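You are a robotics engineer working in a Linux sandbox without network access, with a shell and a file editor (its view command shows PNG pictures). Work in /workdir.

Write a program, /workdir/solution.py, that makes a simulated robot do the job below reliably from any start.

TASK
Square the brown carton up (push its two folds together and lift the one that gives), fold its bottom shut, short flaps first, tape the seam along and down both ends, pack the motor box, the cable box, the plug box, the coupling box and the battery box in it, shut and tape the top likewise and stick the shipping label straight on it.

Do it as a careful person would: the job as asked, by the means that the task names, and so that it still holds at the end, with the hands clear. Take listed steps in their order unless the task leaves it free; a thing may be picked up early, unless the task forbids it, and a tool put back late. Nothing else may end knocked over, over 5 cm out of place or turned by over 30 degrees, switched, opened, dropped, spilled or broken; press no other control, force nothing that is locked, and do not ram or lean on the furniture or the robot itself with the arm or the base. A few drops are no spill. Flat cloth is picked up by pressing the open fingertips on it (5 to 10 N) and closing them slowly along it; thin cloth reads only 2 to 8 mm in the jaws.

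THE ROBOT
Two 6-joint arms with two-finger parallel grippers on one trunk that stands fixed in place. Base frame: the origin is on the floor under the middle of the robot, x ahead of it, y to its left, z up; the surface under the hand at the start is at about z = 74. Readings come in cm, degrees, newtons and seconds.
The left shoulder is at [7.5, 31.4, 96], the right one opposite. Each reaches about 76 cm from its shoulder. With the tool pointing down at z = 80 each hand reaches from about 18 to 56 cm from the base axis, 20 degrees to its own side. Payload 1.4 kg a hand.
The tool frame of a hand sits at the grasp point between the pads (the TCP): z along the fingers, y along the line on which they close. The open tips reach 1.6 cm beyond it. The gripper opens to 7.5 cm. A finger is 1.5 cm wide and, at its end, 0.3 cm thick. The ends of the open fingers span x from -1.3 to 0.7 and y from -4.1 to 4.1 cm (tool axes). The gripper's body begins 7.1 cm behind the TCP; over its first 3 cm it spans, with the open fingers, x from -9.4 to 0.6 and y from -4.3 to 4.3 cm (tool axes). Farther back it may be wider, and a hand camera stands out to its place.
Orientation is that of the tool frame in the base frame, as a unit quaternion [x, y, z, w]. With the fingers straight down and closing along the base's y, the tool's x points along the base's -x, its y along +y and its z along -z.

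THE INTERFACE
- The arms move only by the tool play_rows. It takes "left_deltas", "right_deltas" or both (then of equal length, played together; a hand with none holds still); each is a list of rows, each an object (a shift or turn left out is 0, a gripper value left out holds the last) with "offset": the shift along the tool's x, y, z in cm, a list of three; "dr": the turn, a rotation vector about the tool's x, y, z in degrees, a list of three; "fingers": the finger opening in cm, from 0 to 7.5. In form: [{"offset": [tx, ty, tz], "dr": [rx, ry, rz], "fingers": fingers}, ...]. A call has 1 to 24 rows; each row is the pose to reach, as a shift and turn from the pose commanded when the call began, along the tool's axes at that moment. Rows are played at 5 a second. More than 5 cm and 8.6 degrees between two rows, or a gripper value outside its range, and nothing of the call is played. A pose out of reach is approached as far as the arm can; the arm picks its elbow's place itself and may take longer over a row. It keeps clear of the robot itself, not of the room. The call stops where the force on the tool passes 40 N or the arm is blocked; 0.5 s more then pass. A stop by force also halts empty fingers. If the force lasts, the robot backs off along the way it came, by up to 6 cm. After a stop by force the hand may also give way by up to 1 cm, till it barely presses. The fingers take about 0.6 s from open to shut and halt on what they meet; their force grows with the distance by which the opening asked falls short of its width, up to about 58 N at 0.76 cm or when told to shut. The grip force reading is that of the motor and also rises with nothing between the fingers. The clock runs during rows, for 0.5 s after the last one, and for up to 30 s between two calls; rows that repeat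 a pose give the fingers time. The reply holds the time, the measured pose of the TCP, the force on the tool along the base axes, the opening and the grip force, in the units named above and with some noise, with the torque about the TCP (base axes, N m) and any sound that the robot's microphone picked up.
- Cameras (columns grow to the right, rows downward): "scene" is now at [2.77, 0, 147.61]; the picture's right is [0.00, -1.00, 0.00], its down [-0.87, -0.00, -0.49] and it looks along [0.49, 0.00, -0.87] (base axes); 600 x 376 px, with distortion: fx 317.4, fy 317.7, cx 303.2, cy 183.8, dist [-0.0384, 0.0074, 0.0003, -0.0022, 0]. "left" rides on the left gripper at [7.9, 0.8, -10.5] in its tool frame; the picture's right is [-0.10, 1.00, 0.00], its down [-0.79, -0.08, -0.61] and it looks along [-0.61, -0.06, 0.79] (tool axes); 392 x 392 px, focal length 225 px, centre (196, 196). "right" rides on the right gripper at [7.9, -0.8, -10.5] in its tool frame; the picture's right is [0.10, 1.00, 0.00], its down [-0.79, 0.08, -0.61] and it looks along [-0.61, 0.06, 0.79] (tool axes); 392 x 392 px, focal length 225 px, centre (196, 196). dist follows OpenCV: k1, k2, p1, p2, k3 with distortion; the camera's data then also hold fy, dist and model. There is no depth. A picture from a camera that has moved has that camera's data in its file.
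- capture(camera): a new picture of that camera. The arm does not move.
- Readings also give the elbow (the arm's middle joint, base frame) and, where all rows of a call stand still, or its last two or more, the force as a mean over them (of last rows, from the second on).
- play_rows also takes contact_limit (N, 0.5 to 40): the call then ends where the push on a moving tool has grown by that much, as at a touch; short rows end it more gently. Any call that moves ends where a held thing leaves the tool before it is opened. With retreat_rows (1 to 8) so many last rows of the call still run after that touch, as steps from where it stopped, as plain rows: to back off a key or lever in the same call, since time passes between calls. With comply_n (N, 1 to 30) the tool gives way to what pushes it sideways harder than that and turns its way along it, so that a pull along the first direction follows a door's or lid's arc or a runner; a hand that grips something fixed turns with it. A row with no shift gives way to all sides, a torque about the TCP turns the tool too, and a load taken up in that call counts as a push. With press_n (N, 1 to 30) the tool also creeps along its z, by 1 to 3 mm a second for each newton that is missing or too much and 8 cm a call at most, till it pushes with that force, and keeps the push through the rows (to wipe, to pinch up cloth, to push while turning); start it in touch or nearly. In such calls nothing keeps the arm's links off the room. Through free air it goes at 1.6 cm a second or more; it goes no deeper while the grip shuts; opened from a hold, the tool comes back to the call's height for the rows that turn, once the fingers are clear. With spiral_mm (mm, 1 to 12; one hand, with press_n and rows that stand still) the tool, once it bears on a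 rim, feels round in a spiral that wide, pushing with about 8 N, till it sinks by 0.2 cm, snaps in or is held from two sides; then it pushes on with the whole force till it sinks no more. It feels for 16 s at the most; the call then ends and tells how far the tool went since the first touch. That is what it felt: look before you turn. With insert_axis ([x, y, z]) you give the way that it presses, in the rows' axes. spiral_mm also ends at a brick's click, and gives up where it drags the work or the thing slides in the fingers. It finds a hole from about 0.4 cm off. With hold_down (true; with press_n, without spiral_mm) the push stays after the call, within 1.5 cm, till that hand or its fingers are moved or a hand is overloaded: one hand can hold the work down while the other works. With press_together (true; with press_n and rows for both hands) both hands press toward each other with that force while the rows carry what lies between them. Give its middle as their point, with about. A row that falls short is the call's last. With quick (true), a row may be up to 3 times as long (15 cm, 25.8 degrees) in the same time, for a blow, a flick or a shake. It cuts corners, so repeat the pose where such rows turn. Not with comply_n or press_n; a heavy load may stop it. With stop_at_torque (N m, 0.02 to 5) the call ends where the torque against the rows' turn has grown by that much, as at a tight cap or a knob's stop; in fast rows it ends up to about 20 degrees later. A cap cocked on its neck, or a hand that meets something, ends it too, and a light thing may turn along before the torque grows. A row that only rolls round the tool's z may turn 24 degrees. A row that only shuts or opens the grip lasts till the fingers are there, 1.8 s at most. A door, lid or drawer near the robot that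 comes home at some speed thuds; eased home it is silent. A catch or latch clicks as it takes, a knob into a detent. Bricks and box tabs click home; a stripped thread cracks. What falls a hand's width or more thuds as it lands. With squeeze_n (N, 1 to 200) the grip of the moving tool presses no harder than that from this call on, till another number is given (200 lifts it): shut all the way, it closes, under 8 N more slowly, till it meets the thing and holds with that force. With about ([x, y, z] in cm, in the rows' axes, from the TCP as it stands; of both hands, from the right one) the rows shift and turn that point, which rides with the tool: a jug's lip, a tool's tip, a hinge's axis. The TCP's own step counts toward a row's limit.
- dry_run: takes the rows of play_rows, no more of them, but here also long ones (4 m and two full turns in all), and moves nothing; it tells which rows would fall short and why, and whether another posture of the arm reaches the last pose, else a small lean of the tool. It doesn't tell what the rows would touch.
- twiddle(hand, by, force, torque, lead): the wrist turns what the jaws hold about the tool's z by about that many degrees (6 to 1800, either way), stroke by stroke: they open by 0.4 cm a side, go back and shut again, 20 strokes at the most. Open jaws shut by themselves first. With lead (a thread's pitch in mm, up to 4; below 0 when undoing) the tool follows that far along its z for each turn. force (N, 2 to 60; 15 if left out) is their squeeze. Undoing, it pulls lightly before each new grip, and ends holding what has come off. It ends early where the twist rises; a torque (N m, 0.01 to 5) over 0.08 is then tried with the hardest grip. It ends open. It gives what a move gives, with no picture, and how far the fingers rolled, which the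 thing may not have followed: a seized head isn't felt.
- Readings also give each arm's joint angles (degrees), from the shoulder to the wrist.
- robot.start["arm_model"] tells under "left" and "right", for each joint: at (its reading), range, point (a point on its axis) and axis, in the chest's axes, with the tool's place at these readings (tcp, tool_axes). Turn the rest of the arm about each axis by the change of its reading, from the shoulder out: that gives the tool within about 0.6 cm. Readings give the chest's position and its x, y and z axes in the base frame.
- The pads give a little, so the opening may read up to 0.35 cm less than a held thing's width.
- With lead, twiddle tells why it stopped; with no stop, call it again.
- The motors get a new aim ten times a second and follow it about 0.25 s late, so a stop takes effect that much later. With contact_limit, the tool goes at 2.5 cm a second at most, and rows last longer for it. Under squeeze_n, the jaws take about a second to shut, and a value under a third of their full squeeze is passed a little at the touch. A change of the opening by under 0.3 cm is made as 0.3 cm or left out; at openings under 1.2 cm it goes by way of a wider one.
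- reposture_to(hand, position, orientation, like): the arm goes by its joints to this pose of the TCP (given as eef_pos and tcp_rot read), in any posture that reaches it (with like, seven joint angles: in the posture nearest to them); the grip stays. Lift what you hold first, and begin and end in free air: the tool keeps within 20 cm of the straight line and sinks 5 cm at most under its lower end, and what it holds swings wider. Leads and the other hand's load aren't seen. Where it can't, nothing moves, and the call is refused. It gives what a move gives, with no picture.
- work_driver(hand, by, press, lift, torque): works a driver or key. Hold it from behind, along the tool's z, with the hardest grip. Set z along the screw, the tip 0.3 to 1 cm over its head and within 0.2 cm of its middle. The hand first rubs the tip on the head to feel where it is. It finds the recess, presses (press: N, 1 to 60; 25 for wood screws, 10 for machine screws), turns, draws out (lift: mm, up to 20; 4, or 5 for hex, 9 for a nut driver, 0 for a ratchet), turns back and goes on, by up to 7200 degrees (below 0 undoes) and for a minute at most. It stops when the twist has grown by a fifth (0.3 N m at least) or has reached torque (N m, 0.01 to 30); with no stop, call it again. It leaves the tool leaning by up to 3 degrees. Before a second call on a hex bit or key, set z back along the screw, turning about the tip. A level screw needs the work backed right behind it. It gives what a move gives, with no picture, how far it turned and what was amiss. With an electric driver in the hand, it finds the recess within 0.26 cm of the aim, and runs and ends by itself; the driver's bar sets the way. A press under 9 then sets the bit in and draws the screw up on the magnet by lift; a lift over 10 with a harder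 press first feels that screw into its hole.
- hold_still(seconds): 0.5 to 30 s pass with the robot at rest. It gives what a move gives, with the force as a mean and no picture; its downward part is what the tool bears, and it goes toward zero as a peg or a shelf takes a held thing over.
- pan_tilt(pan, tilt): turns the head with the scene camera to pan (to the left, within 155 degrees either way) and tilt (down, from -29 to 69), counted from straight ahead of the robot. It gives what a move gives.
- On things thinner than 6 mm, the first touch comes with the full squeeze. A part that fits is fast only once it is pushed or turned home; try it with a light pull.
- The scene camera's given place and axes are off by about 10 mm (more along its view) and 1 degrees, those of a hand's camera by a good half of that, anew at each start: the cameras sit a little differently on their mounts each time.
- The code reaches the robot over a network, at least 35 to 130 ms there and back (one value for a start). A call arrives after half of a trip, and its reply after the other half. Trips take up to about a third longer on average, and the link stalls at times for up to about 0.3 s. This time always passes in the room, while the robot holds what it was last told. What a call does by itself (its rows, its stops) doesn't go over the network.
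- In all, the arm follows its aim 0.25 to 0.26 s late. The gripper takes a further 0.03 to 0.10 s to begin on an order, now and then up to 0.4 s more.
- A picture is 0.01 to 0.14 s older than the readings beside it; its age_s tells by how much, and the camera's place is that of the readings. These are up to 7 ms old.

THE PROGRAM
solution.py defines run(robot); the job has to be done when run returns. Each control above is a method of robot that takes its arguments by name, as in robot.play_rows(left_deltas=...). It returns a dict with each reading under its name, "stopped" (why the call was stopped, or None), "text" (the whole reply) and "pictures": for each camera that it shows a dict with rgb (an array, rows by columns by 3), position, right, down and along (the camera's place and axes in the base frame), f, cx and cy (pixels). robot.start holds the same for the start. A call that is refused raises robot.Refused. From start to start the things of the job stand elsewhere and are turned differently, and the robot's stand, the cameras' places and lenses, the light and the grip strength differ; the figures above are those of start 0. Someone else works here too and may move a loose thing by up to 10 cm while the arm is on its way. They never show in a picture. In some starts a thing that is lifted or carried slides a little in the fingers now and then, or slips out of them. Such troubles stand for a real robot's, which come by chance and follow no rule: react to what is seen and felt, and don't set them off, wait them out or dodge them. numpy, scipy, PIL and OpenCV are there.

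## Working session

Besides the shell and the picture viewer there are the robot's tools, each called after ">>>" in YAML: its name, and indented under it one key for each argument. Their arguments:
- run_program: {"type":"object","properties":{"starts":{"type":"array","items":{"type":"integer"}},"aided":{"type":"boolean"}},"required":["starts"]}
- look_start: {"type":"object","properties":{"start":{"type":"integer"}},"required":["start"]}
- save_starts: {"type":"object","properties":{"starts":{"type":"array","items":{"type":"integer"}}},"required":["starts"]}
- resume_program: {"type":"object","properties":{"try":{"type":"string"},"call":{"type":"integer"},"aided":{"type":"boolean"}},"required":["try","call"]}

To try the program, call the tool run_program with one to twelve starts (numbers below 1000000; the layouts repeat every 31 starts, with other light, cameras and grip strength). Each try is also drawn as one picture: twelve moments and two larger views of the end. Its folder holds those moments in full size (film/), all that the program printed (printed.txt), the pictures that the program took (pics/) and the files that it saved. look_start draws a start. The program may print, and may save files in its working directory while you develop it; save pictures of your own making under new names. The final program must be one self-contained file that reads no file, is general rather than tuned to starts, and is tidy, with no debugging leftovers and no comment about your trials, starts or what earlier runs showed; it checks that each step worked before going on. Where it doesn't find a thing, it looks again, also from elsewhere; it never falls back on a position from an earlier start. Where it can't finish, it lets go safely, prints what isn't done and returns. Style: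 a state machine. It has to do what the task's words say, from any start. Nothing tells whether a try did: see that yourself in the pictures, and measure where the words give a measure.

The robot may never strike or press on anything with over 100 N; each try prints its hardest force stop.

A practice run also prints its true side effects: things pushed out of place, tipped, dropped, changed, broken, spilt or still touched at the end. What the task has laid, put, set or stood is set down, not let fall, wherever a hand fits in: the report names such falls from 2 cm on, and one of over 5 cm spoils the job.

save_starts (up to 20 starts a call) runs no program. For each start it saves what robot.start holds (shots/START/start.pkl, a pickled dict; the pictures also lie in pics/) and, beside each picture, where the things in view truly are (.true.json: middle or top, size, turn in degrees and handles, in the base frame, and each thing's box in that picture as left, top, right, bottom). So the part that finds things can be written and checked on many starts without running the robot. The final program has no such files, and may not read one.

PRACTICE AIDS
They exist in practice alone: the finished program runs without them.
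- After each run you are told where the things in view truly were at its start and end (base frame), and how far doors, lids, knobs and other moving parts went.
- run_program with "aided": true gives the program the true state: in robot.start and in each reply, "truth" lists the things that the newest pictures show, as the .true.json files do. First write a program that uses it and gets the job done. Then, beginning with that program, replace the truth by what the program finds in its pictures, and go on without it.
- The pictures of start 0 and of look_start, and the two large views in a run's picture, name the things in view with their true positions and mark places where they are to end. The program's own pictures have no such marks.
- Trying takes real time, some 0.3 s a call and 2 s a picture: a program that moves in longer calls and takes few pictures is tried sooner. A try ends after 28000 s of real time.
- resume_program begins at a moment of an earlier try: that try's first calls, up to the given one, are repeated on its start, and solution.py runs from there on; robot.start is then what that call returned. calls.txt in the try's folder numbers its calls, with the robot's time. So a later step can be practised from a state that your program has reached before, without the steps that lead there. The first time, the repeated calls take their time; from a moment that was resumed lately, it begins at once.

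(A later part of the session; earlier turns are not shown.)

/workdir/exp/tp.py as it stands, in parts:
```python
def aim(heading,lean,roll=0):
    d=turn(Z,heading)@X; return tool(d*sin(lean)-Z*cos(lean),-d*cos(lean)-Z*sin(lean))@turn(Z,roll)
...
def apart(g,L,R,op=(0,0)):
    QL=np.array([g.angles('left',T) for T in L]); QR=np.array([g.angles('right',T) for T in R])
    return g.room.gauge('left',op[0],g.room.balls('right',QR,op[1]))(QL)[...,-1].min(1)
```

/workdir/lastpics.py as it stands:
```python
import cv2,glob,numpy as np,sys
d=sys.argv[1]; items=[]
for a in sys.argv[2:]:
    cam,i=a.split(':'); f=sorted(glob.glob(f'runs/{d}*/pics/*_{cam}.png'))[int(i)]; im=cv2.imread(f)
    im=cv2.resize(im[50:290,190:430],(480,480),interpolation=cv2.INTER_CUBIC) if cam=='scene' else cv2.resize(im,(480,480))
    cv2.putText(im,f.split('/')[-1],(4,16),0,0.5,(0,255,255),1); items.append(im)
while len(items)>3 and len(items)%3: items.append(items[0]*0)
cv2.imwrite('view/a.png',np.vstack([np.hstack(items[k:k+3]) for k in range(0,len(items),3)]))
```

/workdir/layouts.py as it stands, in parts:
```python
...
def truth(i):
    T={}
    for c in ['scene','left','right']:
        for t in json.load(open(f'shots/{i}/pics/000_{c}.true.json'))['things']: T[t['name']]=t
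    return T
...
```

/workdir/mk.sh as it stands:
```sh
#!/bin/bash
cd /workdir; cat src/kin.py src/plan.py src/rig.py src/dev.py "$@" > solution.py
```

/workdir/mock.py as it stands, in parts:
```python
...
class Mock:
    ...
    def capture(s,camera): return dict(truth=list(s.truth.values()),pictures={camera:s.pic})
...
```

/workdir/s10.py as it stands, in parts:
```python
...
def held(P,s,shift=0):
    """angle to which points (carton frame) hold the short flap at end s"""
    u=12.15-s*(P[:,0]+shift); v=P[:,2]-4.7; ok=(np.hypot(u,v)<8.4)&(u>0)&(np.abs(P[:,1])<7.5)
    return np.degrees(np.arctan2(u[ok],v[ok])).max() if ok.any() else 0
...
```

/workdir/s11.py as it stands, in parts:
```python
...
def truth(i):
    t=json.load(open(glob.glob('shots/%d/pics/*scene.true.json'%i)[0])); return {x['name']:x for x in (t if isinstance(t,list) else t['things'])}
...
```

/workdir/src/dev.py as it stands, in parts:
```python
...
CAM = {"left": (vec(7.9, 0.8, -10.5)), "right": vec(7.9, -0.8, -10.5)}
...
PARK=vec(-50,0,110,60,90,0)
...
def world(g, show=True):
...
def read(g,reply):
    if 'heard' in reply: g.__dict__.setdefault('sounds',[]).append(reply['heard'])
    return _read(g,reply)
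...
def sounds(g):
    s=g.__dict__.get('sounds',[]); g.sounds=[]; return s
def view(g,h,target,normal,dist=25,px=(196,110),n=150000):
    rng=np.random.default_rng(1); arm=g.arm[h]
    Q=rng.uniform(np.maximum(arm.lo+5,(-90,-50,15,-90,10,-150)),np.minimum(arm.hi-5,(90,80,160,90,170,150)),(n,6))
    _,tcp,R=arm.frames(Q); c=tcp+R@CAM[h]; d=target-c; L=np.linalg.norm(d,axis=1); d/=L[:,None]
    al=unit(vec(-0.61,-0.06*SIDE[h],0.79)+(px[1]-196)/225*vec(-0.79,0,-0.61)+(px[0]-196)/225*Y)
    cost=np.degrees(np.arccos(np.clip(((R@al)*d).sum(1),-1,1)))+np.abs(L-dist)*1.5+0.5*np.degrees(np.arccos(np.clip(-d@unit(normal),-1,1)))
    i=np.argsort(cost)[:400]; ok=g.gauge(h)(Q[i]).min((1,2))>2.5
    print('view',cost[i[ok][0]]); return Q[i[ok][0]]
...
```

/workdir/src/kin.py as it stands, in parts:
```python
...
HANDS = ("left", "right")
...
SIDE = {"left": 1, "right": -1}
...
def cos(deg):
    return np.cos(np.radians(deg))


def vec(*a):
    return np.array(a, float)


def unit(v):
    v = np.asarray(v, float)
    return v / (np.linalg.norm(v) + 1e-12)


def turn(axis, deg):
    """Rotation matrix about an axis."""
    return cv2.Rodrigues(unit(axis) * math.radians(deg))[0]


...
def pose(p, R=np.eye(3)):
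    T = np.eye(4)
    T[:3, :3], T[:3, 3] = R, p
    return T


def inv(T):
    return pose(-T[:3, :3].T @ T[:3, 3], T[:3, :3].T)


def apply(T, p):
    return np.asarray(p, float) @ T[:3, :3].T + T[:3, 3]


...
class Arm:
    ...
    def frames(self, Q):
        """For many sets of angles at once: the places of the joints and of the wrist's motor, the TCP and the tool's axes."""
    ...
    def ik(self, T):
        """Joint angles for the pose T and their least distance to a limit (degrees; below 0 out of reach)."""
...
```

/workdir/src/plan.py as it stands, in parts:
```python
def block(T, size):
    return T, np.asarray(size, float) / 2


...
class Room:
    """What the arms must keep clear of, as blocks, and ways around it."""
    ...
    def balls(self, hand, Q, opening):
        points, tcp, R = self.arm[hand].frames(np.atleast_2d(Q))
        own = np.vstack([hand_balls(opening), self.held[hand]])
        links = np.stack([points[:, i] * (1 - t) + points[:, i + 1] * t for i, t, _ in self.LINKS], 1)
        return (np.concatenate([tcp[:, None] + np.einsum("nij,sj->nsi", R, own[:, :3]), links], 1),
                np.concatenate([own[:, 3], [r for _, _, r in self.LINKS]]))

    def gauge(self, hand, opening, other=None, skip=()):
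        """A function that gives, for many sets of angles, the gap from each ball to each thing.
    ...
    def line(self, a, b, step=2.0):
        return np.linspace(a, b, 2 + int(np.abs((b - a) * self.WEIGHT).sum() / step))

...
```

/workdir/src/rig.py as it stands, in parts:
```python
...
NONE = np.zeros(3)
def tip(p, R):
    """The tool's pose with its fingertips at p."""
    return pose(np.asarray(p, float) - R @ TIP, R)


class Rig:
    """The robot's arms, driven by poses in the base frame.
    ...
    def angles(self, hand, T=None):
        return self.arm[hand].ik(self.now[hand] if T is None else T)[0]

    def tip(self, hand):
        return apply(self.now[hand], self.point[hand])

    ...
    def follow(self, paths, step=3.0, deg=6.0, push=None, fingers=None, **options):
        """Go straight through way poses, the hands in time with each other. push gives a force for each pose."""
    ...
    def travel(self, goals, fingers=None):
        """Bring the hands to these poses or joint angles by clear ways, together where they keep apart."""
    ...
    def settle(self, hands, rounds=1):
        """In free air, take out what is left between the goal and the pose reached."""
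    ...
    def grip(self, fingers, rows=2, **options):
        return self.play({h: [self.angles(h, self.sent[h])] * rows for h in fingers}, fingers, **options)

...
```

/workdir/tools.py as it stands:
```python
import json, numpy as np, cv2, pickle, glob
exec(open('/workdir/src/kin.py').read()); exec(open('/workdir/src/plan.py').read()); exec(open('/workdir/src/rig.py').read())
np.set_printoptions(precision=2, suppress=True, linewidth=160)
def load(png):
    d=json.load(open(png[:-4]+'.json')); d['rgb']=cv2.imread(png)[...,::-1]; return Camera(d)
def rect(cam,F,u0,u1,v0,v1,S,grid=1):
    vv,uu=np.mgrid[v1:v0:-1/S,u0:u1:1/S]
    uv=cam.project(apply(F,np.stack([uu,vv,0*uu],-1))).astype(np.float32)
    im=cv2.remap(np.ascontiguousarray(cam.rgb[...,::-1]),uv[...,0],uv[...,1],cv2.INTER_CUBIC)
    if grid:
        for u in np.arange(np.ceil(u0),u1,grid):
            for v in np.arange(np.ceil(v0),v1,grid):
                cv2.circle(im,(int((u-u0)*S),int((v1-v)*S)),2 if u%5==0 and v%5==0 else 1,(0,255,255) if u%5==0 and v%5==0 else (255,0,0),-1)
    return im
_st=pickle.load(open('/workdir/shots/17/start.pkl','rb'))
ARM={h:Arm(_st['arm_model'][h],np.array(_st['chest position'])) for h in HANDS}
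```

```bash
cd /workdir
cat > exp/e32.py <<'E'
def lab(g,tag,C,cam='scene'):
    g.capture(cam); t=g.truth.get('shipping label'); print(tag,t and [apply(inv(C),t['centre']),t['yaw'],t['tilt'],t['foot_top_z']],sounds(g),'F',g.force['right'],g.force['left'])
def run(robot):
    g = Rig(robot); h='right'; C=pose((44.9,-1.1,84.5),turn(Z,-35))
    g.room.held[h]=np.array([(0,0,z,3.5) for z in (4,8)])
    P=lambda x,z,lean=72: C@tip(vec(x,-4.5,z),aim(7,lean,-90))
    print([round(g.arm[h].ik(P(*x))[1]) for x in ((-3,9),(-3,4.5),(-3.9,1),(-9,3))])
    L=lambda x,z,y=-4.5: C@tip(vec(x,y,z),aim(-40,35,0))
    print([round(g.arm['left'].ik(L(*x))[1]) for x in ((4.5,5),(4.5,0),(-1,0),(-5,0))],apart(g,[L(4.5,0),L(1,0),L(-1,0)],[P(-3.9,1)]*3))
    g.travel({'left':view(g,'left',apply(C,vec(0,-4.5,1)),C[:3,:3]@vec(0.2,1,0.5),28,(196,80))})
    g.travel({h:P(-3,9)}); g.settle([h]); lab(g,'over',C); g.capture('left')
    g.follow({h:[P(-3,4.5)]},step=0.7); lab(g,'4.5',C); g.capture('left')
    g.follow({h:[P(-3.6,2.5),P(-3.9,0.8)]},step=0.7); lab(g,'0.8',C); g.capture('left')
    g.travel({'left':L(4.5,4)},{'left':0}); g.follow({'left':[L(4.5,0.5),L(4.5,0)]},step=1,push={'left':[NONE,-6*Z]}); lab(g,'press',C)
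    g.follow({'left':[L(0.5,0)]},step=1); lab(g,'wiped',C)
    g.grip({h:1.2},3); lab(g,'open',C); g.capture(h)
    g.follow({h:[P(-6,1.0)]},step=0.7); lab(g,'out2',C)
    g.follow({h:[P(-10,1.5),P(-12,4)]},step=1); lab(g,'out',C); g.capture(h); g.capture('left')
E
./mk.sh exp/sq.py exp/pk.py exp/tp.py exp/ta.py exp/e32.py; python3 mock.py 061 | head -5; grep play_rows runs/061*/calls.txt | tail -1
```

```text
[16, 16, 16, 12]
[39, 47, 64, 69] [-1.56 -2.12 -3.68]
view 19.26985499134198
over [array([ 26.86, -19.53,   1.  ]), -87.0, 35, [82.1, 88.8]] [] F [ 4.7  1.  -4.4] [-8.6  8.5  1.1]
4.5 [array([ 26.86, -19.53,   1.  ]), -87.0, 35, [82.1, 88.8]] [] F [ 4.7  1.  -4.4] [-8.6  8.5  1.1]
452 741.0 s play_rowsTraceback (most recent call last):
  File "/workdir/mock.py", line 20, in <module>
    runpy.run_path('/workdir/solution.py')['run'](Mock(glob.glob('/workdir/runs/%s*'%sys.argv[1])[0]))
    ~~~~~~~~~~~~~~~~~~~~~~~~~~~~~~~~~~~~~~~~~~~~~^^^^^^^^^^^^^^^^^^^^^^^^^^^^^^^^^^^^^^^^^^^^^^^^^^^^^
  File "/workdir/solution.py", line 863, in run
    g.follow({h:[P(-10,1.5),P(-12,4)]},step=1); lab(g,'out',C); g.capture(h); g.capture('left')
    ~~~~~~~~^^^^^^^^^^^^^^^^^^^^^^^^^^^^^^^^^^
  File "/workdir/solution.py", line 402, in follow
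    angles[h].append(self.solve(h, blend(last[h][0], ends[h][0], t)))
                     ~~~~~~~~~~^^^^^^^^^^^^^^^^^^^^^^^^^^^^^^^^^^^^^
  File "/workdir/solution.py", line 388, in solve
    raise Trouble("the %s hand cannot reach %s" % (hand, T[:3, 3].round()))
<run_path>.Trouble: the right hand cannot reach [31.  3. 89.]
```

```bash
cd /workdir; cat > s12.py <<'E'
from tools import *
exec(open('exp/tp.py').read())
room=Room(ARM); C=pose((44.9,-1.1,84.5),turn(Z,-35))
for yaw in (-35,-15,0):
  for c in ((44.9,-1.1),(48,-8)):
    C=pose((*c,84.5),turn(Z,yaw)); print(yaw,c)
    P=lambda x,z,lean=72: C@tip(vec(x,-4.5,z),aim(7,lean,-90))
    print('  right',[round(ARM['right'].ik(P(*x))[1]) for x in ((-3,9),(-3.9,1),(-8,2))])
    qr=ARM['right'].ik(P(-3.9,1))[0]; out=[]
    for hd in range(-150,0,15):
        for lean in (0,10,20,30,40,50):
            for roll in (-90,-45,0,45,90):
                r=[ARM['left'].ik(C@tip(vec(x,-4.5,z),aim(hd,lean,roll))) for x,z in ((4.5,4),(4.5,0),(0.5,0))]
                Q=np.array([q for q,_ in r]); a=room.gauge('left',0,room.balls('right',qr,1))(Q)[...,-1].min()
                out.append((min(min(m for _,m in r),15)+5*min(a,3),round(min(m for _,m in r)),round(a,1),hd,lean,roll))
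    out.sort(reverse=True); print('  ',[o[1:] for o in out[:4]])
E
python3 s12.py
```

```text
-35 (44.9, -1.1)
  right [16, 16, 17]
   [(21, np.float64(2.6), -30, 20, -90), (33, np.float64(2.3), -60, 40, 0), (44, np.float64(2.3), -30, 30, -90), (18, np.float64(2.2), -75, 50, 0)]
-35 (48, -8)
  right [18, 17, 16]
   [(19, np.float64(1.4), -15, 30, -90), (33, np.float64(1.3), -45, 50, 0), (28, np.float64(1.2), -60, 50, 45), (28, np.float64(1.0), -45, 40, 45)]
-15 (44.9, -1.1)
  right [26, 25, 21]
   [(35, np.float64(3.1), -75, 50, -45), (18, np.float64(3.1), -90, 50, 0), (16, np.float64(2.9), -45, 20, -90), (28, np.float64(2.7), -30, 20, -90)]
-15 (48, -8)
  right [35, 34, 28]
   [(31, np.float64(2.1), -60, 50, 0), (13, np.float64(2.3), -30, 30, -90), (31, np.float64(1.9), -75, 50, 45), (16, np.float64(1.4), -15, 30, -90)]
0 (44.9, -1.1)
  right [37, 31, 29]
   [(51, np.float64(3.1), -75, 50, -45), (42, np.float64(3.1), -90, 50, 0), (30, np.float64(3.4), -90, 50, -45), (26, np.float64(3.0), -90, 40, 0)]
0 (48, -8)
  right [29, 19, 19]
   [(20, np.float64(3.1), -75, 50, -45), (28, np.float64(2.6), -75, 50, 0), (27, np.float64(2.6), -90, 50, 45), (17, np.float64(2.3), -30, 30, -90)]
```

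```bash
cd /workdir; sed -i 's/aim(-40,35,0)/aim(-60,42,0)/; s/P(-10,1.5),P(-12,4)/P(-9,1.5),P(-9,4)/' exp/e32.py; ./mk.sh exp/sq.py exp/pk.py exp/tp.py exp/ta.py exp/e32.py; python3 mock.py 061 2>&1 | cut -c1-60 | tail -12
```

```text
[16, 16, 16, 12]
[34, 42, 52, 52] [-1.57 -2.2  -3.6 ]
view 19.26985499134198
over [array([ 26.86, -19.53,   1.  ]), -87.0, 35, [82.1, 88.
4.5 [array([ 26.86, -19.53,   1.  ]), -87.0, 35, [82.1, 88.8
0.8 [array([ 26.86, -19.53,   1.  ]), -87.0, 35, [82.1, 88.8
press [array([ 26.86, -19.53,   1.  ]), -87.0, 35, [82.1, 88
wiped [array([ 26.86, -19.53,   1.  ]), -87.0, 35, [82.1, 88
open [array([ 26.86, -19.53,   1.  ]), -87.0, 35, [82.1, 88.
out2 [array([ 26.86, -19.53,   1.  ]), -87.0, 35, [82.1, 88.
out [array([ 26.86, -19.53,   1.  ]), -87.0, 35, [82.1, 88.8
```

>>> resume_program:
  try: "061"
  call: 452
  aided: true

```text
refused: try: one of 050_start48, 051_start48, 052_start48, 053_start48, 054_start48, 055_start48, 056_start48, 057_start48, 058_start48, 059_start48, 060_start48, 061_start48
```

```bash
cd /workdir; sed -i "s/    g.travel({'left':L(4.5,4)}/    g.room.held[h]=np.zeros((0,4)); g.travel({'left':L(4.5,4)}/" exp/e32.py; ./mk.sh exp/sq.py exp/pk.py exp/tp.py exp/ta.py exp/e32.py; python3 mock.py 061 2>&1 | cut -c1-60 | tail -2
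```

```text
out2 [array([ 26.86, -19.53,   1.  ]), -87.0, 35, [82.1, 88.
out [array([ 26.86, -19.53,   1.  ]), -87.0, 35, [82.1, 88.8
```

>>> resume_program:
  try: "061_start48"
  call: 452
  aided: true

```text
start 48: the program ran to its end; ended at 781 s after 28 calls; force stops 0; side effects: pk label is still touched; cable box was let fall 3 cm into its place; picture: runs/062_start48/film.png
truly, at the start (base frame, cm): brown carton middle [39.0, 8.5, 74.2], turned -90.0 degrees; motor box middle [26.4, 36.3, 76.1], turned -177.0 degrees; brown carton inside top [34.5, 8.5, 82.8], turned -90.0 degrees; cable box middle [61.4, 12.4, 75.8], turned 146.0 degrees; plug box middle [38.8, 33.5, 75.6], turned -85.0 degrees; coupling box middle [60.5, 40.1, 76.0], turned -95.0 degrees; battery box middle [65.4, 28.4, 75.3], turned -27.0 degrees; shipping label middle [64.5, -33.0, 81.5], turned -90.0 degrees; brown carton back bottom flap middle [29.6, -8.5, 75.2], turned to 0.0 degrees (shut 90.0, open 0.0); brown carton front bottom flap middle [29.6, 8.5, 74.2], turned to 0.0 degrees (shut 90.0, open 0.0); brown carton left bottom flap middle [30.0, 12.0, 74.9], turned to 0.0 degrees (shut 90.0, open 0.0); brown carton back wall middle [39.0, -8.5, 75.2], turned to 178.0 degrees (shut 90.0, open 0.0); brown carton left wall middle [39.0, 12.0, 74.9], turned to 2.0 degrees (shut 90.0, open 0.0); brown carton left top flap middle [48.0, 12.0, 74.9], turned to 0.0 degrees (shut 90.0, open 0.0); brown carton back top flap middle [48.4, -8.5, 75.2], turned to 0.0 degrees (shut 90.0, open 0.0); brown carton front top flap middle [48.4, 8.5, 74.2], turned to 0.0 degrees (shut 90.0, open 0.0)
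truly, at the end (base frame, cm): brown carton middle [39.9, -8.2, 79.2], turned 145.0 degrees; shipping label middle [41.9, -4.8, 84.5], turned -127.0 degrees; brown carton front top flap middle [42.4, -4.7, 84.3], turned to 90.2 degrees (shut 90.0, open 0.0); brown carton right top flap middle [38.3, 3.7, 83.9], turned to 89.9 degrees (shut 90.0, open 0.0); brown carton back top flap middle [46.9, 2.8, 84.3], turned to 90.1 degrees (shut 90.0, open 0.0); brown carton right wall middle [34.7, 6.1, 79.2], turned to 87.7 degrees (shut 90.0, open 0.0); brown carton left wall middle [54.6, -8.0, 79.2], turned to 87.7 degrees (shut 90.0, open 0.0); red tape gun middle [38.4, -39.8, 76.9], turned 55.0 degrees; label feeder middle [67.1, -33.0, 77.7], turned -90.0 degrees; carton leaflet middle [83.9, 8.0, 87.3], turned -90.0 degrees
truly, parts that move: brown carton back bottom flap turns from 90 (shut) to 0 (open) degrees: 0 at the start, 0 to 0 on the way, 0 at the end; brown carton front bottom flap turns from 90 (shut) to 0 (open) degrees: 0 at the start, 0 to 0 on the way, 0 at the end; brown carton left bottom flap turns from 90 (shut) to 0 (open) degrees: 0 at the start, 0 to 0 on the way, 0 at the end; brown carton back wall turns from 90 (shut) to 0 (open) degrees: 178 at the start, 92.3 to 178 on the way, 92.3 at the end; brown carton left wall turns from 90 (shut) to 0 (open) degrees: 2 at the start, 2 to 87.7 on the way, 87.7 at the end; brown carton left top flap turns from 90 (shut) to 0 (open) degrees: 0 at the start, 0 to 90 on the way, 89.9 at the end; brown carton back top flap turns from 90 (shut) to 0 (open) degrees: 0 at the start, 0 to 90.3 on the way, 90.1 at the end; brown carton front top flap turns from 90 (shut) to 0 (open) degrees: 0 at the start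, 0 to 90.2 on the way, 90.2 at the end
[16, 16, 16, 12]
[34, 42, 52, 52] [-1.57 -2.2  -3.6 ]
view 19.26985499134198
over [array([ 0.16, -5.63,  6.3 ]), -127.0, 34, [87.5, 94.0]] [] F [1.1 1.9 1.8] [-0.5 -1.4  2.7]
4.5 [array([ 0.37, -5.23,  2.6 ]), -128.0, 27, [84.5, 89.8]] [] F [0.9 0.5 2.1] [-1.8 -0.8  2.2]
0.8 [array([-0.06, -4.8 ,  0.8 ]), -128.0, 6, [84.4, 86.1]] [] F [-0.4 -4.6  1.7] [-1.8 -2.   2.8]
press [array([-0.11, -4.72,  0.8 ]), -127.0, 5, [84.5, 86.1]] [] F [-0.4 -4.   2.1] [ 3.6 -0.6 11.5]
wiped [array([-0.17, -4.64,  0.7 ]), -127.0, 4, [84.5, 86.0]] [] F [-3.  -3.8  0.5] [ 9.1 -4.   2.9]
open [array([-0.25, -4.69,  0.4 ]), -127.0, 0, [84.5, 85.3]] [] F [-0.66 -2.1   1.5 ] [ 8.72 -5.04  3.39]
out2 [array([-0.25, -4.69,  0.  ]), -127.0, 0, [84.5, 84.6]] [] F [  1.  -10.3   1.8] [ 8.5 -4.2  4.3]
out [array([-0.34, -4.75,  0.  ]), -127.0, 0, [84.5, 84.6]] [] F [ 0.8 -0.7 -3.5] [ 9.2 -4.3  3.1]
```

```bash
cd /workdir; python3 lastpics.py 062 left:0 left:1 left:2 right:0 right:1 scene:-1
```

```text
(no output)
```

View /workdir/view/a.png

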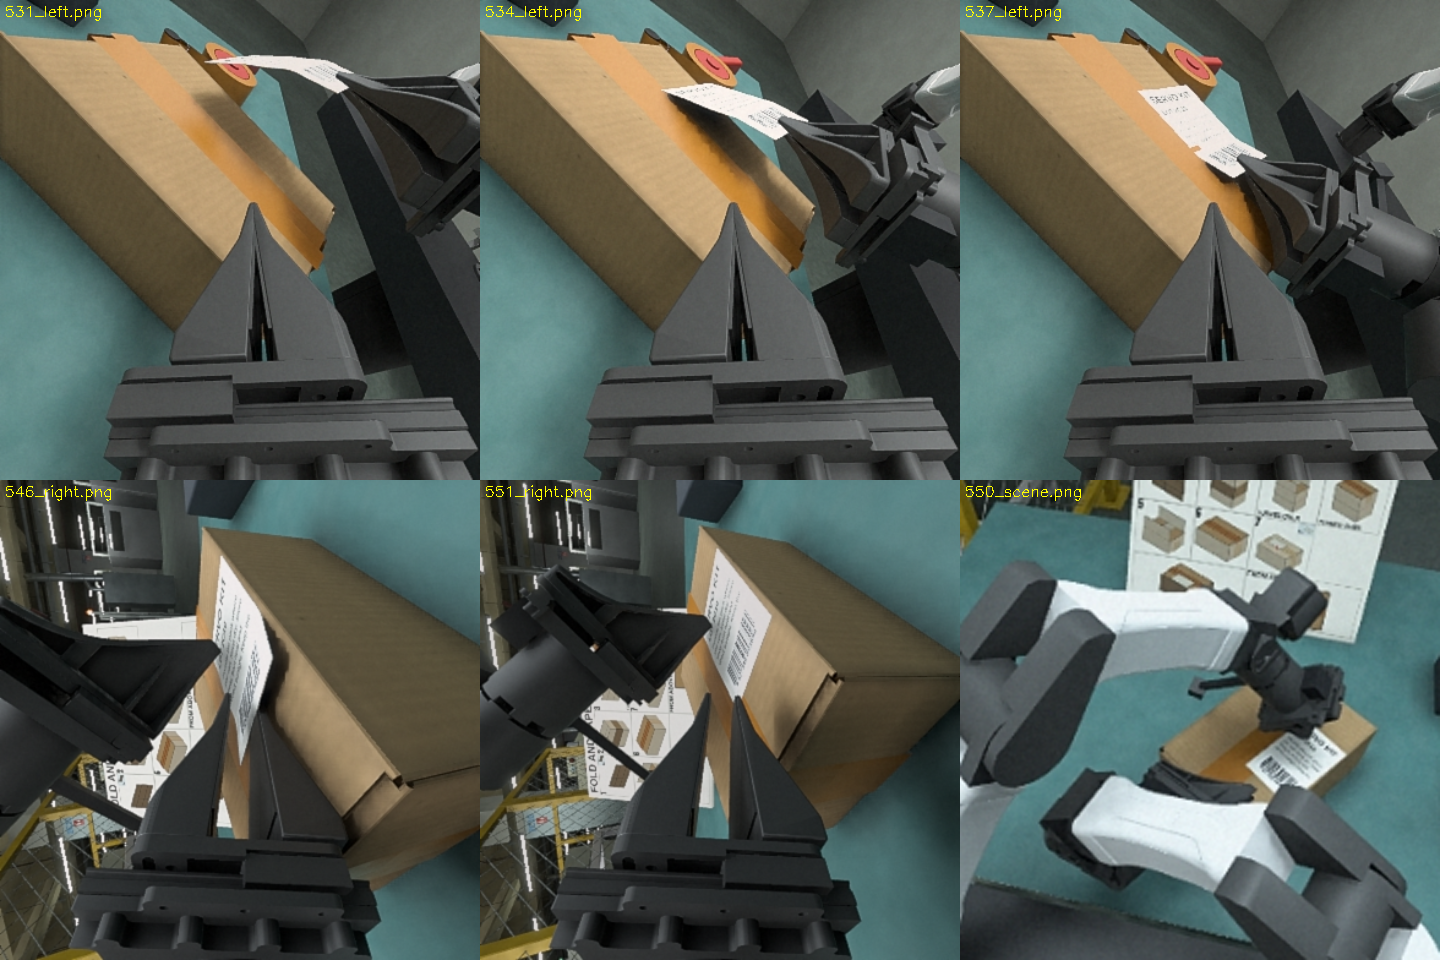

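```bash
cd /workdir
cat > exp/e33.py <<'E'
def run(robot):
    g = Rig(robot); rng=np.random.default_rng(3); data=[]
    def shot(name):
        r=robot.capture(camera=name); data.append(dict(name=name,pic=r['pictures'][name],truth=r.get('truth'),read={k:v for k,v in g.reply.items() if k not in('pictures','truth','text')},slack=copy.deepcopy(g.slack)))
    g.room.things['all']=[block(pose((50,0,77)),(80,140,7))]
    g.travel({h:PARK for h in HANDS},{h:7.5 for h in HANDS}); g.read(robot.pan_tilt(pan=0,tilt=58)); shot('scene'); F=world(g); c=F[:3,3]*(1,1,0)+74.5*Z
    for h in HANDS:
        arm=g.arm[h]; Q=rng.uniform(np.maximum(arm.lo+8,(-70,-50,15,-90,30,-110)),np.minimum(arm.hi-8,(70,80,160,90,150,110)),(200000,6))
        _,tcp,R=arm.frames(Q); p=tcp+R@CAM[h]; d=c-p; L=np.linalg.norm(d,axis=1); d/=L[:,None]
        al=unit(vec(-0.61,-0.06*SIDE[h],0.79)-0.3*vec(-0.79,0,-0.61))
        ok=(((R@al)*d).sum(1)>cos(14))&(L>26)&(L<48)&(d[:,2]<-0.55)
        Q=Q[ok]; Q=Q[g.gauge(h)(Q).min((1,2))>3]; print(len(Q),Q.min(0),Q.max(0))
        pick=[Q[0]]
        while len(pick)<14: pick.append(Q[np.argmax(np.linalg.norm((Q[:,None]-np.array(pick))*(1,1,1,1,1,0.5),axis=2).min(1))])
        q=g.angles(h)
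        while pick:
            q=pick.pop(int(np.argmin([np.abs(p-q).sum() for p in pick]))); g.travel({h:q}); g.grip({h:7.5},2); shot(h)
            if len(pick)%5==0: shot('scene')
        g.travel({h:PARK})
    pickle.dump((robot.start,data),open('calib.pkl','wb'))
E
./mk.sh exp/e33.py
```

```text
(no output)
```

>>> run_program:
  starts: [48,33,36]
  aided: true

```text
start 48: the program ran to its end; ended at 135 s after 98 calls; force stops 0; side effects: none; picture: runs/063_start48/film.png
truly, at the start (base frame, cm): brown carton middle [39.0, 8.5, 74.2], turned -90.0 degrees; motor box middle [26.4, 36.3, 76.1], turned -177.0 degrees; brown carton inside top [34.5, 8.5, 82.8], turned -90.0 degrees; cable box middle [61.4, 12.4, 75.8], turned 146.0 degrees; plug box middle [38.8, 33.5, 75.6], turned -85.0 degrees; coupling box middle [60.5, 40.1, 76.0], turned -95.0 degrees; battery box middle [65.4, 28.4, 75.3], turned -27.0 degrees; shipping label middle [64.5, -33.0, 81.5], turned -90.0 degrees; brown carton back bottom flap middle [29.6, -8.5, 75.2], turned to 0.0 degrees (shut 90.0, open 0.0); brown carton front bottom flap middle [29.6, 8.5, 74.2], turned to 0.0 degrees (shut 90.0, open 0.0); brown carton left bottom flap middle [30.0, 12.0, 74.9], turned to 0.0 degrees (shut 90.0, open 0.0); brown carton back wall middle [39.0, -8.5, 75.2], turned to 178.0 degrees (shut 90.0, open 0.0); brown carton left wall middle [39.0, 12.0, 74.9], turned to 2.0 degrees (shut 90.0, open 0.0); brown carton left top flap middle [48.0, 12.0, 74.9], turned to 0.0 degrees (shut 90.0, open 0.0); brown carton back top flap middle [48.4, -8.5, 75.2], turned to 0.0 degrees (shut 90.0, open 0.0); brown carton front top flap middle [48.4, 8.5, 74.2], turned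 to 0.0 degrees (shut 90.0, open 0.0)
truly, at the end (base frame, cm): motor box middle [26.4, 36.3, 76.1], turned -177.0 degrees; brown carton inside top [34.5, 8.5, 82.8], turned -90.0 degrees; cable box middle [61.4, 12.4, 75.8], turned 146.0 degrees; plug box middle [38.8, 33.5, 75.6], turned -85.0 degrees; coupling box middle [60.5, 40.1, 76.0], turned -95.0 degrees; battery box middle [65.4, 28.4, 75.3], turned -27.0 degrees; shipping label middle [64.5, -33.0, 81.5], turned -90.0 degrees; red tape gun middle [40.4, -35.6, 76.9], turned 10.0 degrees; brown carton left bottom flap middle [30.0, 12.0, 74.9], turned to 0.0 degrees (shut 90.0, open 0.0)
truly, parts that move: brown carton back bottom flap turns from 90 (shut) to 0 (open) degrees: 0 at the start, 0 to 0 on the way, 0 at the end; brown carton front bottom flap turns from 90 (shut) to 0 (open) degrees: 0 at the start, 0 to 0 on the way, 0 at the end; brown carton left bottom flap turns from 90 (shut) to 0 (open) degrees: 0 at the start, 0 to 0 on the way, 0 at the end; brown carton back wall turns from 90 (shut) to 0 (open) degrees: 178 at the start, 178 to 178 on the way, 178 at the end; brown carton left wall turns from 90 (shut) to 0 (open) degrees: 2 at the start, 2 to 2 on the way, 2 at the end; brown carton left top flap turns from 90 (shut) to 0 (open) degrees: 0 at the start, 0 to 0 on the way, 0 at the end; brown carton back top flap turns from 90 (shut) to 0 (open) degrees: 0 at the start, 0 to 0 on the way, 0 at the end; brown carton front top flap turns from 90 (shut) to 0 (open) degrees: 0 at the start, 0 to 0 on the way, 0 at the end
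     front [39.0, 8.5, 74.2] yaw -90.0 tilt 0; in [34.5, 8.5, 82.8] -90.0; lbf=0
396 [ -60.91  -49.63   75.59   21.07   30.23 -109.73] [ 70.    40.77 158.56  79.98 128.9  109.27]
   ! None ['left hand out of reach, approached as far as the arm can']
   ! None ['left hand out of reach, approached as far as the arm can']
   ! None ['left hand out of reach, approached as far as the arm can']
288 [ -11.42  -48.95   46.58  -23.01   30.35 -108.69] [ 69.61  47.9  158.89  79.93 118.06 109.9 ]

start 33: the program ran to its end; ended at 151 s after 100 calls; force stops 0; side effects: none; picture: runs/063_start33/film.png
truly, at the start (base frame, cm): brown carton middle [39.1, -0.8, 74.2], turned -94.0 degrees; motor box middle [37.0, 40.0, 76.1], turned 100.0 degrees; brown carton inside top [34.6, -0.5, 82.8], turned -94.0 degrees; cable box middle [37.5, 25.2, 75.8], turned 104.0 degrees; plug box middle [65.6, 19.0, 75.6], turned -58.0 degrees; coupling box middle [60.8, 7.0, 76.0], turned -154.0 degrees; battery box middle [61.8, 29.9, 75.3], turned 89.0 degrees; shipping label middle [64.5, -38.0, 81.5], turned -90.0 degrees; brown carton front bottom flap middle [29.7, -0.1, 74.2], turned to 0.0 degrees (shut 90.0, open 0.0); brown carton left bottom flap middle [30.4, 3.3, 74.9], turned to 0.0 degrees (shut 90.0, open 0.0); brown carton back bottom flap middle [28.6, -17.1, 75.2], turned to 0.0 degrees (shut 90.0, open 0.0); brown carton left wall middle [39.3, 2.7, 74.9], turned to 2.0 degrees (shut 90.0, open 0.0); brown carton back wall middle [38.0, -17.7, 75.2], turned to 178.0 degrees (shut 90.0, open 0.0); brown carton front top flap middle [48.5, -1.4, 74.2], turned to 0.0 degrees (shut 90.0, open 0.0); brown carton left top flap middle [48.3, 2.1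, 74.9], turned to 0.0 degrees (shut 90.0, open 0.0); brown carton back top flap middle [47.3, -18.3, 75.2], turned to 0.0 degrees (shut 90.0, open 0.0)
truly, at the end (base frame, cm): motor box middle [37.0, 40.0, 76.1], turned 100.0 degrees; brown carton inside top [34.6, -0.5, 82.8], turned -94.0 degrees; cable box middle [37.5, 25.2, 75.8], turned 104.0 degrees; plug box middle [65.6, 19.0, 75.6], turned -58.0 degrees; coupling box middle [60.8, 7.0, 76.0], turned -154.0 degrees; battery box middle [61.8, 29.9, 75.3], turned 89.0 degrees; shipping label middle [64.5, -38.0, 81.5], turned -90.0 degrees; red tape gun middle [40.4, -40.6, 76.9], turned 10.0 degrees; brown carton back bottom flap middle [28.6, -17.1, 75.2], turned to 0.0 degrees (shut 90.0, open 0.0); brown carton back wall middle [38.0, -17.7, 75.2], turned to 178.0 degrees (shut 90.0, open 0.0)
truly, parts that move: brown carton front bottom flap turns from 90 (shut) to 0 (open) degrees: 0 at the start, 0 to 0 on the way, 0 at the end; brown carton left bottom flap turns from 90 (shut) to 0 (open) degrees: 0 at the start, 0 to 0 on the way, 0 at the end; brown carton back bottom flap turns from 90 (shut) to 0 (open) degrees: 0 at the start, 0 to 0 on the way, 0 at the end; brown carton left wall turns from 90 (shut) to 0 (open) degrees: 2 at the start, 2 to 2 on the way, 2 at the end; brown carton back wall turns from 90 (shut) to 0 (open) degrees: 178 at the start, 178 to 178 on the way, 178 at the end; brown carton front top flap turns from 90 (shut) to 0 (open) degrees: 0 at the start, 0 to 0 on the way, 0 at the end; brown carton left top flap turns from 90 (shut) to 0 (open) degrees: 0 at the start, 0 to 0 on the way, 0 at the end; brown carton back top flap turns from 90 (shut) to 0 (open)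 degrees: 0 at the start, 0 to 0 on the way, 0 at the end
     front [39.1, -0.8, 74.2] yaw -94.0 tilt 0; in [34.6, -0.5, 82.8] -94.0; bw=178 bbf=0
348 [ -11.57  -47.62   33.27  -26.19   30.88 -109.87] [ 69.82  61.08 159.29  79.96 124.01 109.09]
509 [ -57.04  -49.99   56.06    9.99   30.49 -109.72] [ 69.22  49.1  159.45  79.99 136.74 109.95]

start 36: the program crashed; ended at 5 s after 4 calls; force stops 0; side effects: none; picture: runs/063_start36/film.png
truly, at the start (base frame, cm): motor box middle [29.4, 34.7, 76.1], turned 141.0 degrees; brown carton inside top [41.8, -5.0, 82.8], turned -72.0 degrees; cable box middle [43.1, 36.5, 75.8], turned -53.0 degrees; plug box middle [46.1, 23.4, 75.6], turned 46.0 degrees; coupling box middle [61.2, 18.5, 76.0], turned -121.0 degrees; battery box middle [65.6, 9.7, 75.3], turned -130.0 degrees; shipping label middle [69.2, -41.6, 81.5], turned -75.0 degrees; brown carton left bottom flap middle [36.4, -3.1, 74.9], turned to 0.0 degrees (shut 90.0, open 0.0); brown carton front bottom flap middle [37.1, -6.6, 74.2], turned to 0.0 degrees (shut 90.0, open 0.0); brown carton left wall middle [44.9, -0.3, 74.9], turned to 2.0 degrees (shut 90.0, open 0.0); brown carton back bottom flap middle [42.3, -22.7, 75.2], turned to 0.0 degrees (shut 90.0, open 0.0); brown carton back wall middle [51.2, -19.8, 75.2], turned to 178.0 degrees (shut 90.0, open 0.0); brown carton left top flap middle [53.5, 2.4, 74.9], turned to 0.0 degrees (shut 90.0, open 0.0); brown carton front top flap middle [54.9, -0.8, 74.2], turned to 0.0 degrees (shut 90.0, open 0.0); brown carton back top flap middle [60.2, -16.9, 75.2], turned to 0.0 degrees (shut 90.0, open 0.0)
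truly, at the end (base frame, cm): motor box middle [29.4, 34.7, 76.1], turned 141.0 degrees; brown carton inside top [41.8, -5.0, 82.8], turned -72.0 degrees; cable box middle [43.1, 36.5, 75.8], turned -53.0 degrees; plug box middle [46.1, 23.4, 75.6], turned 46.0 degrees; coupling box middle [61.2, 18.5, 76.0], turned -121.0 degrees; battery box middle [65.6, 9.7, 75.3], turned -130.0 degrees; shipping label middle [69.2, -41.6, 81.5], turned -75.0 degrees; red tape gun middle [42.9, -49.8, 76.9], turned -15.0 degrees; brown carton back bottom flap middle [42.3, -22.7, 75.2], turned to 0.0 degrees (shut 90.0, open 0.0); brown carton back wall middle [51.2, -19.8, 75.2], turned to 178.0 degrees (shut 90.0, open 0.0)
truly, parts that move: brown carton left bottom flap turns from 90 (shut) to 0 (open) degrees: 0 at the start, 0 to 0 on the way, 0 at the end; brown carton front bottom flap turns from 90 (shut) to 0 (open) degrees: 0 at the start, 0 to 0 on the way, 0 at the end; brown carton left wall turns from 90 (shut) to 0 (open) degrees: 2 at the start, 2 to 2 on the way, 2 at the end; brown carton back bottom flap turns from 90 (shut) to 0 (open) degrees: 0 at the start, 0 to 0 on the way, 0 at the end; brown carton back wall turns from 90 (shut) to 0 (open) degrees: 178 at the start, 178 to 178 on the way, 178 at the end; brown carton left top flap turns from 90 (shut) to 0 (open) degrees: 0 at the start, 0 to 0 on the way, 0 at the end; brown carton front top flap turns from 90 (shut) to 0 (open) degrees: 0 at the start, 0 to 0 on the way, 0 at the end; brown carton back top flap turns from 90 (shut) to 0 (open) degrees: 0 at the start, 0 to 0 on the way, 0 at the end
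     in [41.8, -5.0, 82.8] -72.0; bw=178 bbf=0
no walls
Traceback (most recent call last):
  File "solution.py", line 613, in run
    g.travel({h:PARK for h in HANDS},{h:7.5 for h in HANDS}); g.read(robot.pan_tilt(pan=0,tilt=58)); shot('scene'); F=world(g); c=F[:3,3]*(1,1,0)+74.5*Z
                                                                                                                                  ~^^^^^^
TypeError: 'NoneType' object is not subscriptable
```

```bash
cd /workdir; ls -la --time-style=full-iso runs/06[345]*/calib.pkl
```

```text
-rw-r--r-- 1 agent agent 19410727 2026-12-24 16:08:11.212366144 +0000 runs/063_start33/calib.pkl
-rw-r--r-- 1 agent agent 19408734 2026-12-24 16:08:05.740366390 +0000 runs/063_start48/calib.pkl
```

```bash
cd /workdir; cat > s13.py <<'E'
from tools import *
st,data=pickle.load(open('runs/063_start33/calib.pkl','rb'))
print(data[0]['pic'].keys(), {k:v for k,v in data[0]['pic'].items() if k!='rgb'}); print({k:v for k,v in data[1]['pic'].items() if k!='rgb'}); print(data[1]['read'])
H=[d['pic']['rgb'][...,::-1] for d in data if d['name']!='scene']
rows=[np.hstack([cv2.resize(x,(300,300)) for x in H[i:i+10:2]]) for i in (0,14)]
S=[d['pic']['rgb'][...,::-1] for d in data if d['name']=='scene']
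top=np.hstack([cv2.resize(S[0],(750,470)),cv2.resize(S[4],(750,470))])
cv2.imwrite('view/a.png',np.vstack([top]+rows))
E
python3 s13.py
```

```text
dict_keys(['position', 'right', 'down', 'along', 'f', 'cx', 'cy', 'fy', 'dist', 'model', 'age_s', 'rgb']) {'position': array([  3.08,   0.01, 147.91]), 'right': array([ 0., -1.,  0.]), 'down': array([-0.85, -0.  , -0.53]), 'along': array([ 0.53,  0.  , -0.85]), 'f': 280.8, 'cx': 303.2, 'cy': 183.8, 'fy': 281.1, 'dist': array([-0.04,  0.01,  0.  , -0.  ,  0.  ]), 'model': 'radial', 'age_s': 0.031}
{'position': array([26.94, 14.06, 95.99]), 'right': array([ 0.91,  0.41, -0.04]), 'down': array([ 0.12, -0.17,  0.98]), 'along': array([ 0.4, -0.9, -0.2]), 'f': 225.4, 'cx': 196.0, 'cy': 196.0, 'age_s': 0.022}
{'stopped': None, 'time_s': 11.7, 'left_eef_pos': [32.13, 2.22, 93.22], 'left_tcp_rot': [0.464, 0.815, -0.217, 0.272], 'left_force': [0.6, 0.9, 3.0], 'left_mean force': [0.76, 0.15, 3.21], 'left_wrist_torque': [0.1, 0.1, 0.09], 'left_opening': 7.49, 'left_grip_force': 0.1, 'left_joint angles': [40.5, 2.3, 0.0, 119.6, 20.7, 72.3, -12.7], 'left_elbow': [8.29, 28.0, 122.39], 'right_eef_pos': [23.27, -50.75, 95.71], 'right_tcp_rot': [0.418, 0.904, -0.038, 0.083], 'right_force': [3.7, -2.9, 1.5], 'right_mean force': [3.97, -3.03, 2.04], 'right_wrist_torque': [0.02, 0.12, -0.09], 'right_opening': 7.49, 'right_grip_force': 0.1, 'right_joint angles': [-50.2, -0.4, 0.0, 109.3, 60.6, 89.9, -0.6], 'right_elbow': [7.2, -31.38, 122.4], "left joints allow a turn about the tool's z of": [100.0, -140.0], 'chest position': [0.0, 0.01, 96.01], 'chest axes': [[1.0, 0.0, 0.0], [0.0, 1.0, 0.0], [0.0, 0.0, 1.0]], 'head pan, tilt': [0.1, 58.1]}
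```

View /workdir/view/a.png

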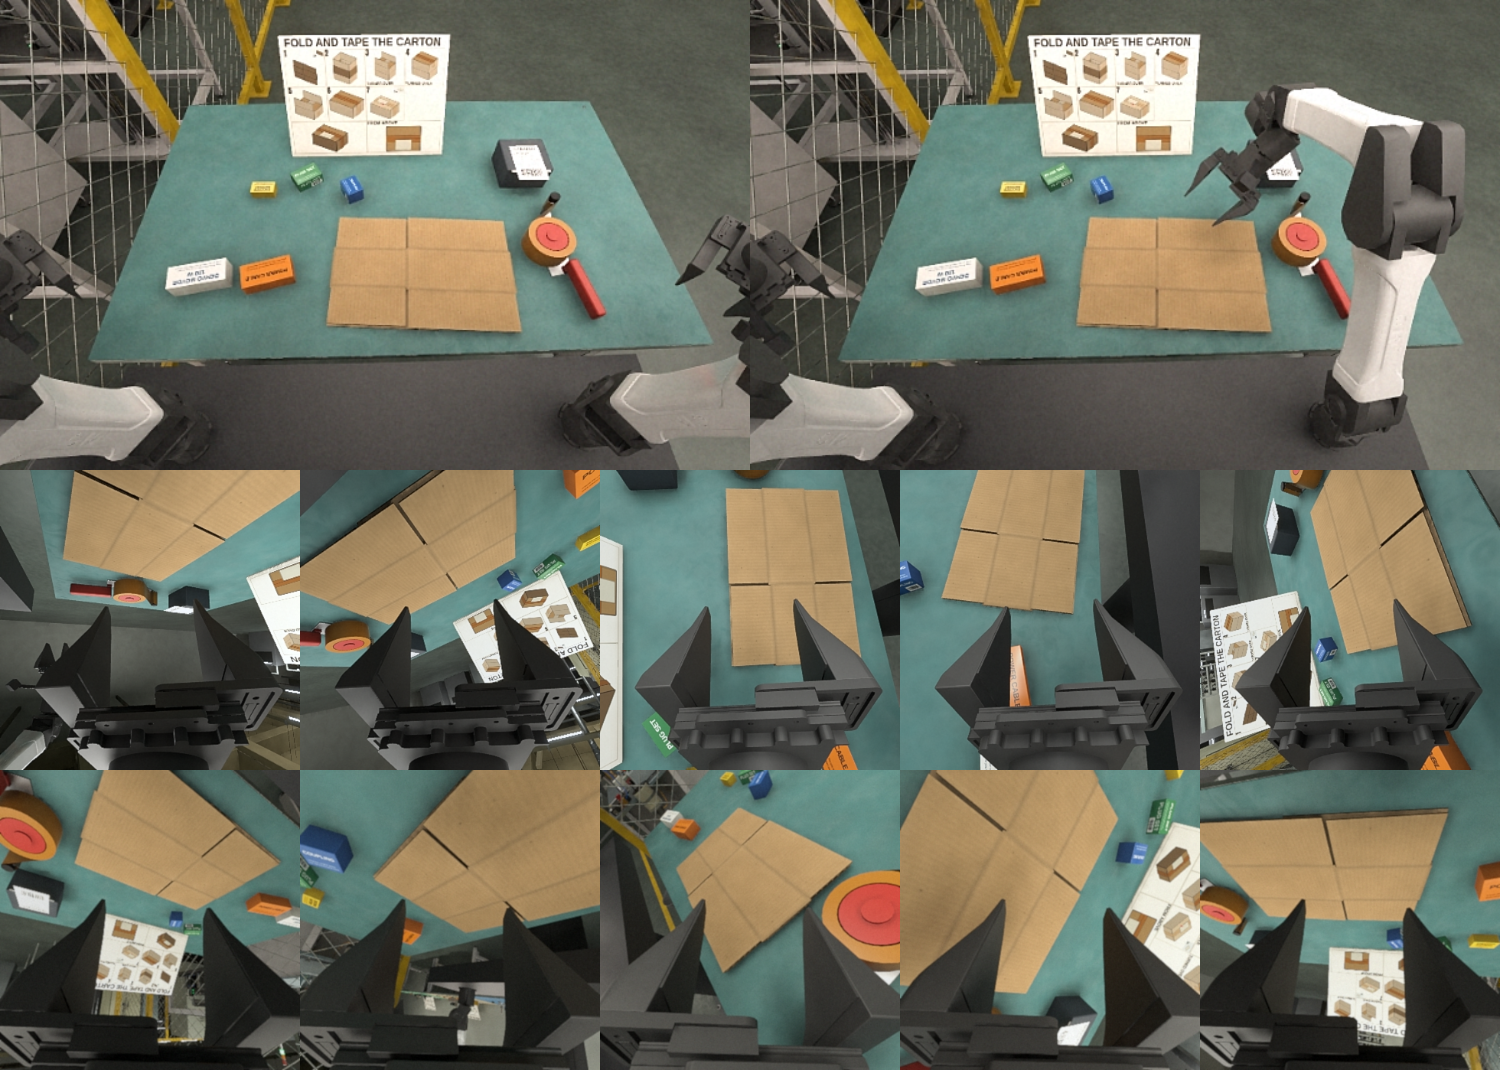

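```bash
cd /workdir; cat > s14.py <<'E'
from tools import *
res={}; tab=[]
plot=np.full((800,1000,3),30,np.uint8)
for i in range(20):
  for c in ('scene','left','right'):
    cam=load(f'shots/{i}/pics/000_{c}.png'); tr=json.load(open(f'shots/{i}/pics/000_{c}.true.json')); tr=tr['things'] if 'things' in tr else tr
    im=cv2.GaussianBlur(cam.rgb.astype(np.float32),(0,0),0.7)+4; L=np.log(im); uv=np.dstack([L[...,0]-L[...,1],L[...,2]-L[...,1]])
    teal=(uv[...,0]<-0.2)&(np.abs(uv[...,1])<0.2)&(im[...,1]>40)
    if teal.sum()<3000: continue
    t=np.median(uv[teal],0); lum=np.median(im[...,1][teal]); tab.append((*t,lum))
    if c!='scene':
        m=np.zeros(im.shape[:2],bool); m[310:380,120:280]=1; res.setdefault('grip',[]).append((*(np.median(uv[m],0)-t),np.median(im[...,1][m])/lum))
    for th in tr:
        if 'box' not in th or not(th['name'].endswith('box') or th['name'] in('shipping label','red tape gun','brown carton left wall')): continue
        l,tp,r,b=th['box']; P=(uv[tp:b,l:r]-t).reshape(-1,2); B=im[tp:b,l:r,1].ravel()/lum; col=cam.rgb[tp:b,l:r].reshape(-1,3)
        k=np.linalg.norm(P,axis=1)>0.25
        if k.sum()<40: continue
        res.setdefault(th['name'],[]).append((*np.median(P[k],0),np.median(B[k])))
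        for p,cc in list(zip(P,col))[::max(1,len(P)//150)]:
            cv2.circle(plot,(int(300+p[0]*300),int(270-p[1]*230)),1,tuple(int(x) for x in np.clip(cc[::-1]*(255/max(1,cc.max())),0,255)),-1)
for x in np.arange(-1,2.4,0.5): cv2.line(plot,(int(300+x*300),0),(int(300+x*300),800),(80,80,80),1); cv2.putText(plot,'%.1f'%x,(int(300+x*300),12),0,0.4,(255,255,255))
for y in np.arange(-2,1.4,0.5): cv2.line(plot,(0,int(270-y*230)),(1000,int(270-y*230)),(80,80,80),1); cv2.putText(plot,'%.1f'%y,(2,int(270-y*230)),0,0.4,(255,255,255))
cv2.imwrite('view/a.png',plot)
tab=np.array(tab); print('table',np.percentile(tab,[0,10,50,90,100],axis=0).T.tolist().__repr__()[:0],np.percentile(tab,[0,50,100],axis=0))
for n,v in res.items(): v=np.array(v); print(n,len(v),np.percentile(v,[5,50,95],axis=0).T.round(2).tolist())
st,data=pickle.load(open('runs/063_start33/calib.pkl','rb')); print([repr(data[1]['pic'][k].tolist()) for k in ('position','right')],data[0]['pic']['dist'].tolist(),data[0]['pic']['down'].tolist())
E
python3 s14.py
```

```text
table  [[ -0.46  -0.12  97.69]
 [ -0.34  -0.04 129.59]
 [ -0.24   0.04 172.49]]
motor box 49 [[0.29, 0.33, 0.36], [-0.03, -0.01, 0.04], [1.01, 1.61, 1.9]]
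cable box 53 [[0.48, 0.81, 0.88], [-0.85, -0.57, -0.2], [0.54, 0.92, 1.2]]
plug box 48 [[-0.21, -0.16, 0.31], [-0.31, -0.3, -0.02], [0.45, 0.74, 1.16]]
coupling box 47 [[-0.13, -0.06, 0.15], [0.24, 0.4, 0.45], [0.41, 0.74, 0.96]]
battery box 47 [[0.36, 0.45, 0.5], [-1.04, -0.83, -0.37], [0.71, 1.2, 1.4]]
brown carton left wall 56 [[0.49, 0.52, 0.54], [-0.31, -0.3, -0.27], [1.05, 1.15, 1.26]]
grip 40 [[0.32, 0.34, 0.35], [-0.02, -0.0, 0.01], [0.3, 0.4, 0.49]]
shipping label 26 [[0.3, 0.34, 0.37], [-0.0, 0.02, 0.06], [1.28, 1.75, 2.07]]
red tape gun 13 [[0.61, 0.68, 0.77], [-0.55, -0.12, -0.05], [0.53, 0.67, 1.01]]
['[26.94, 14.06, 95.99]', '[0.9112, 0.4103, -0.0382]'] [-0.0384, 0.0074, 0.0003, -0.0022, 0.0] [-0.8486, -0.0008, -0.529]
```

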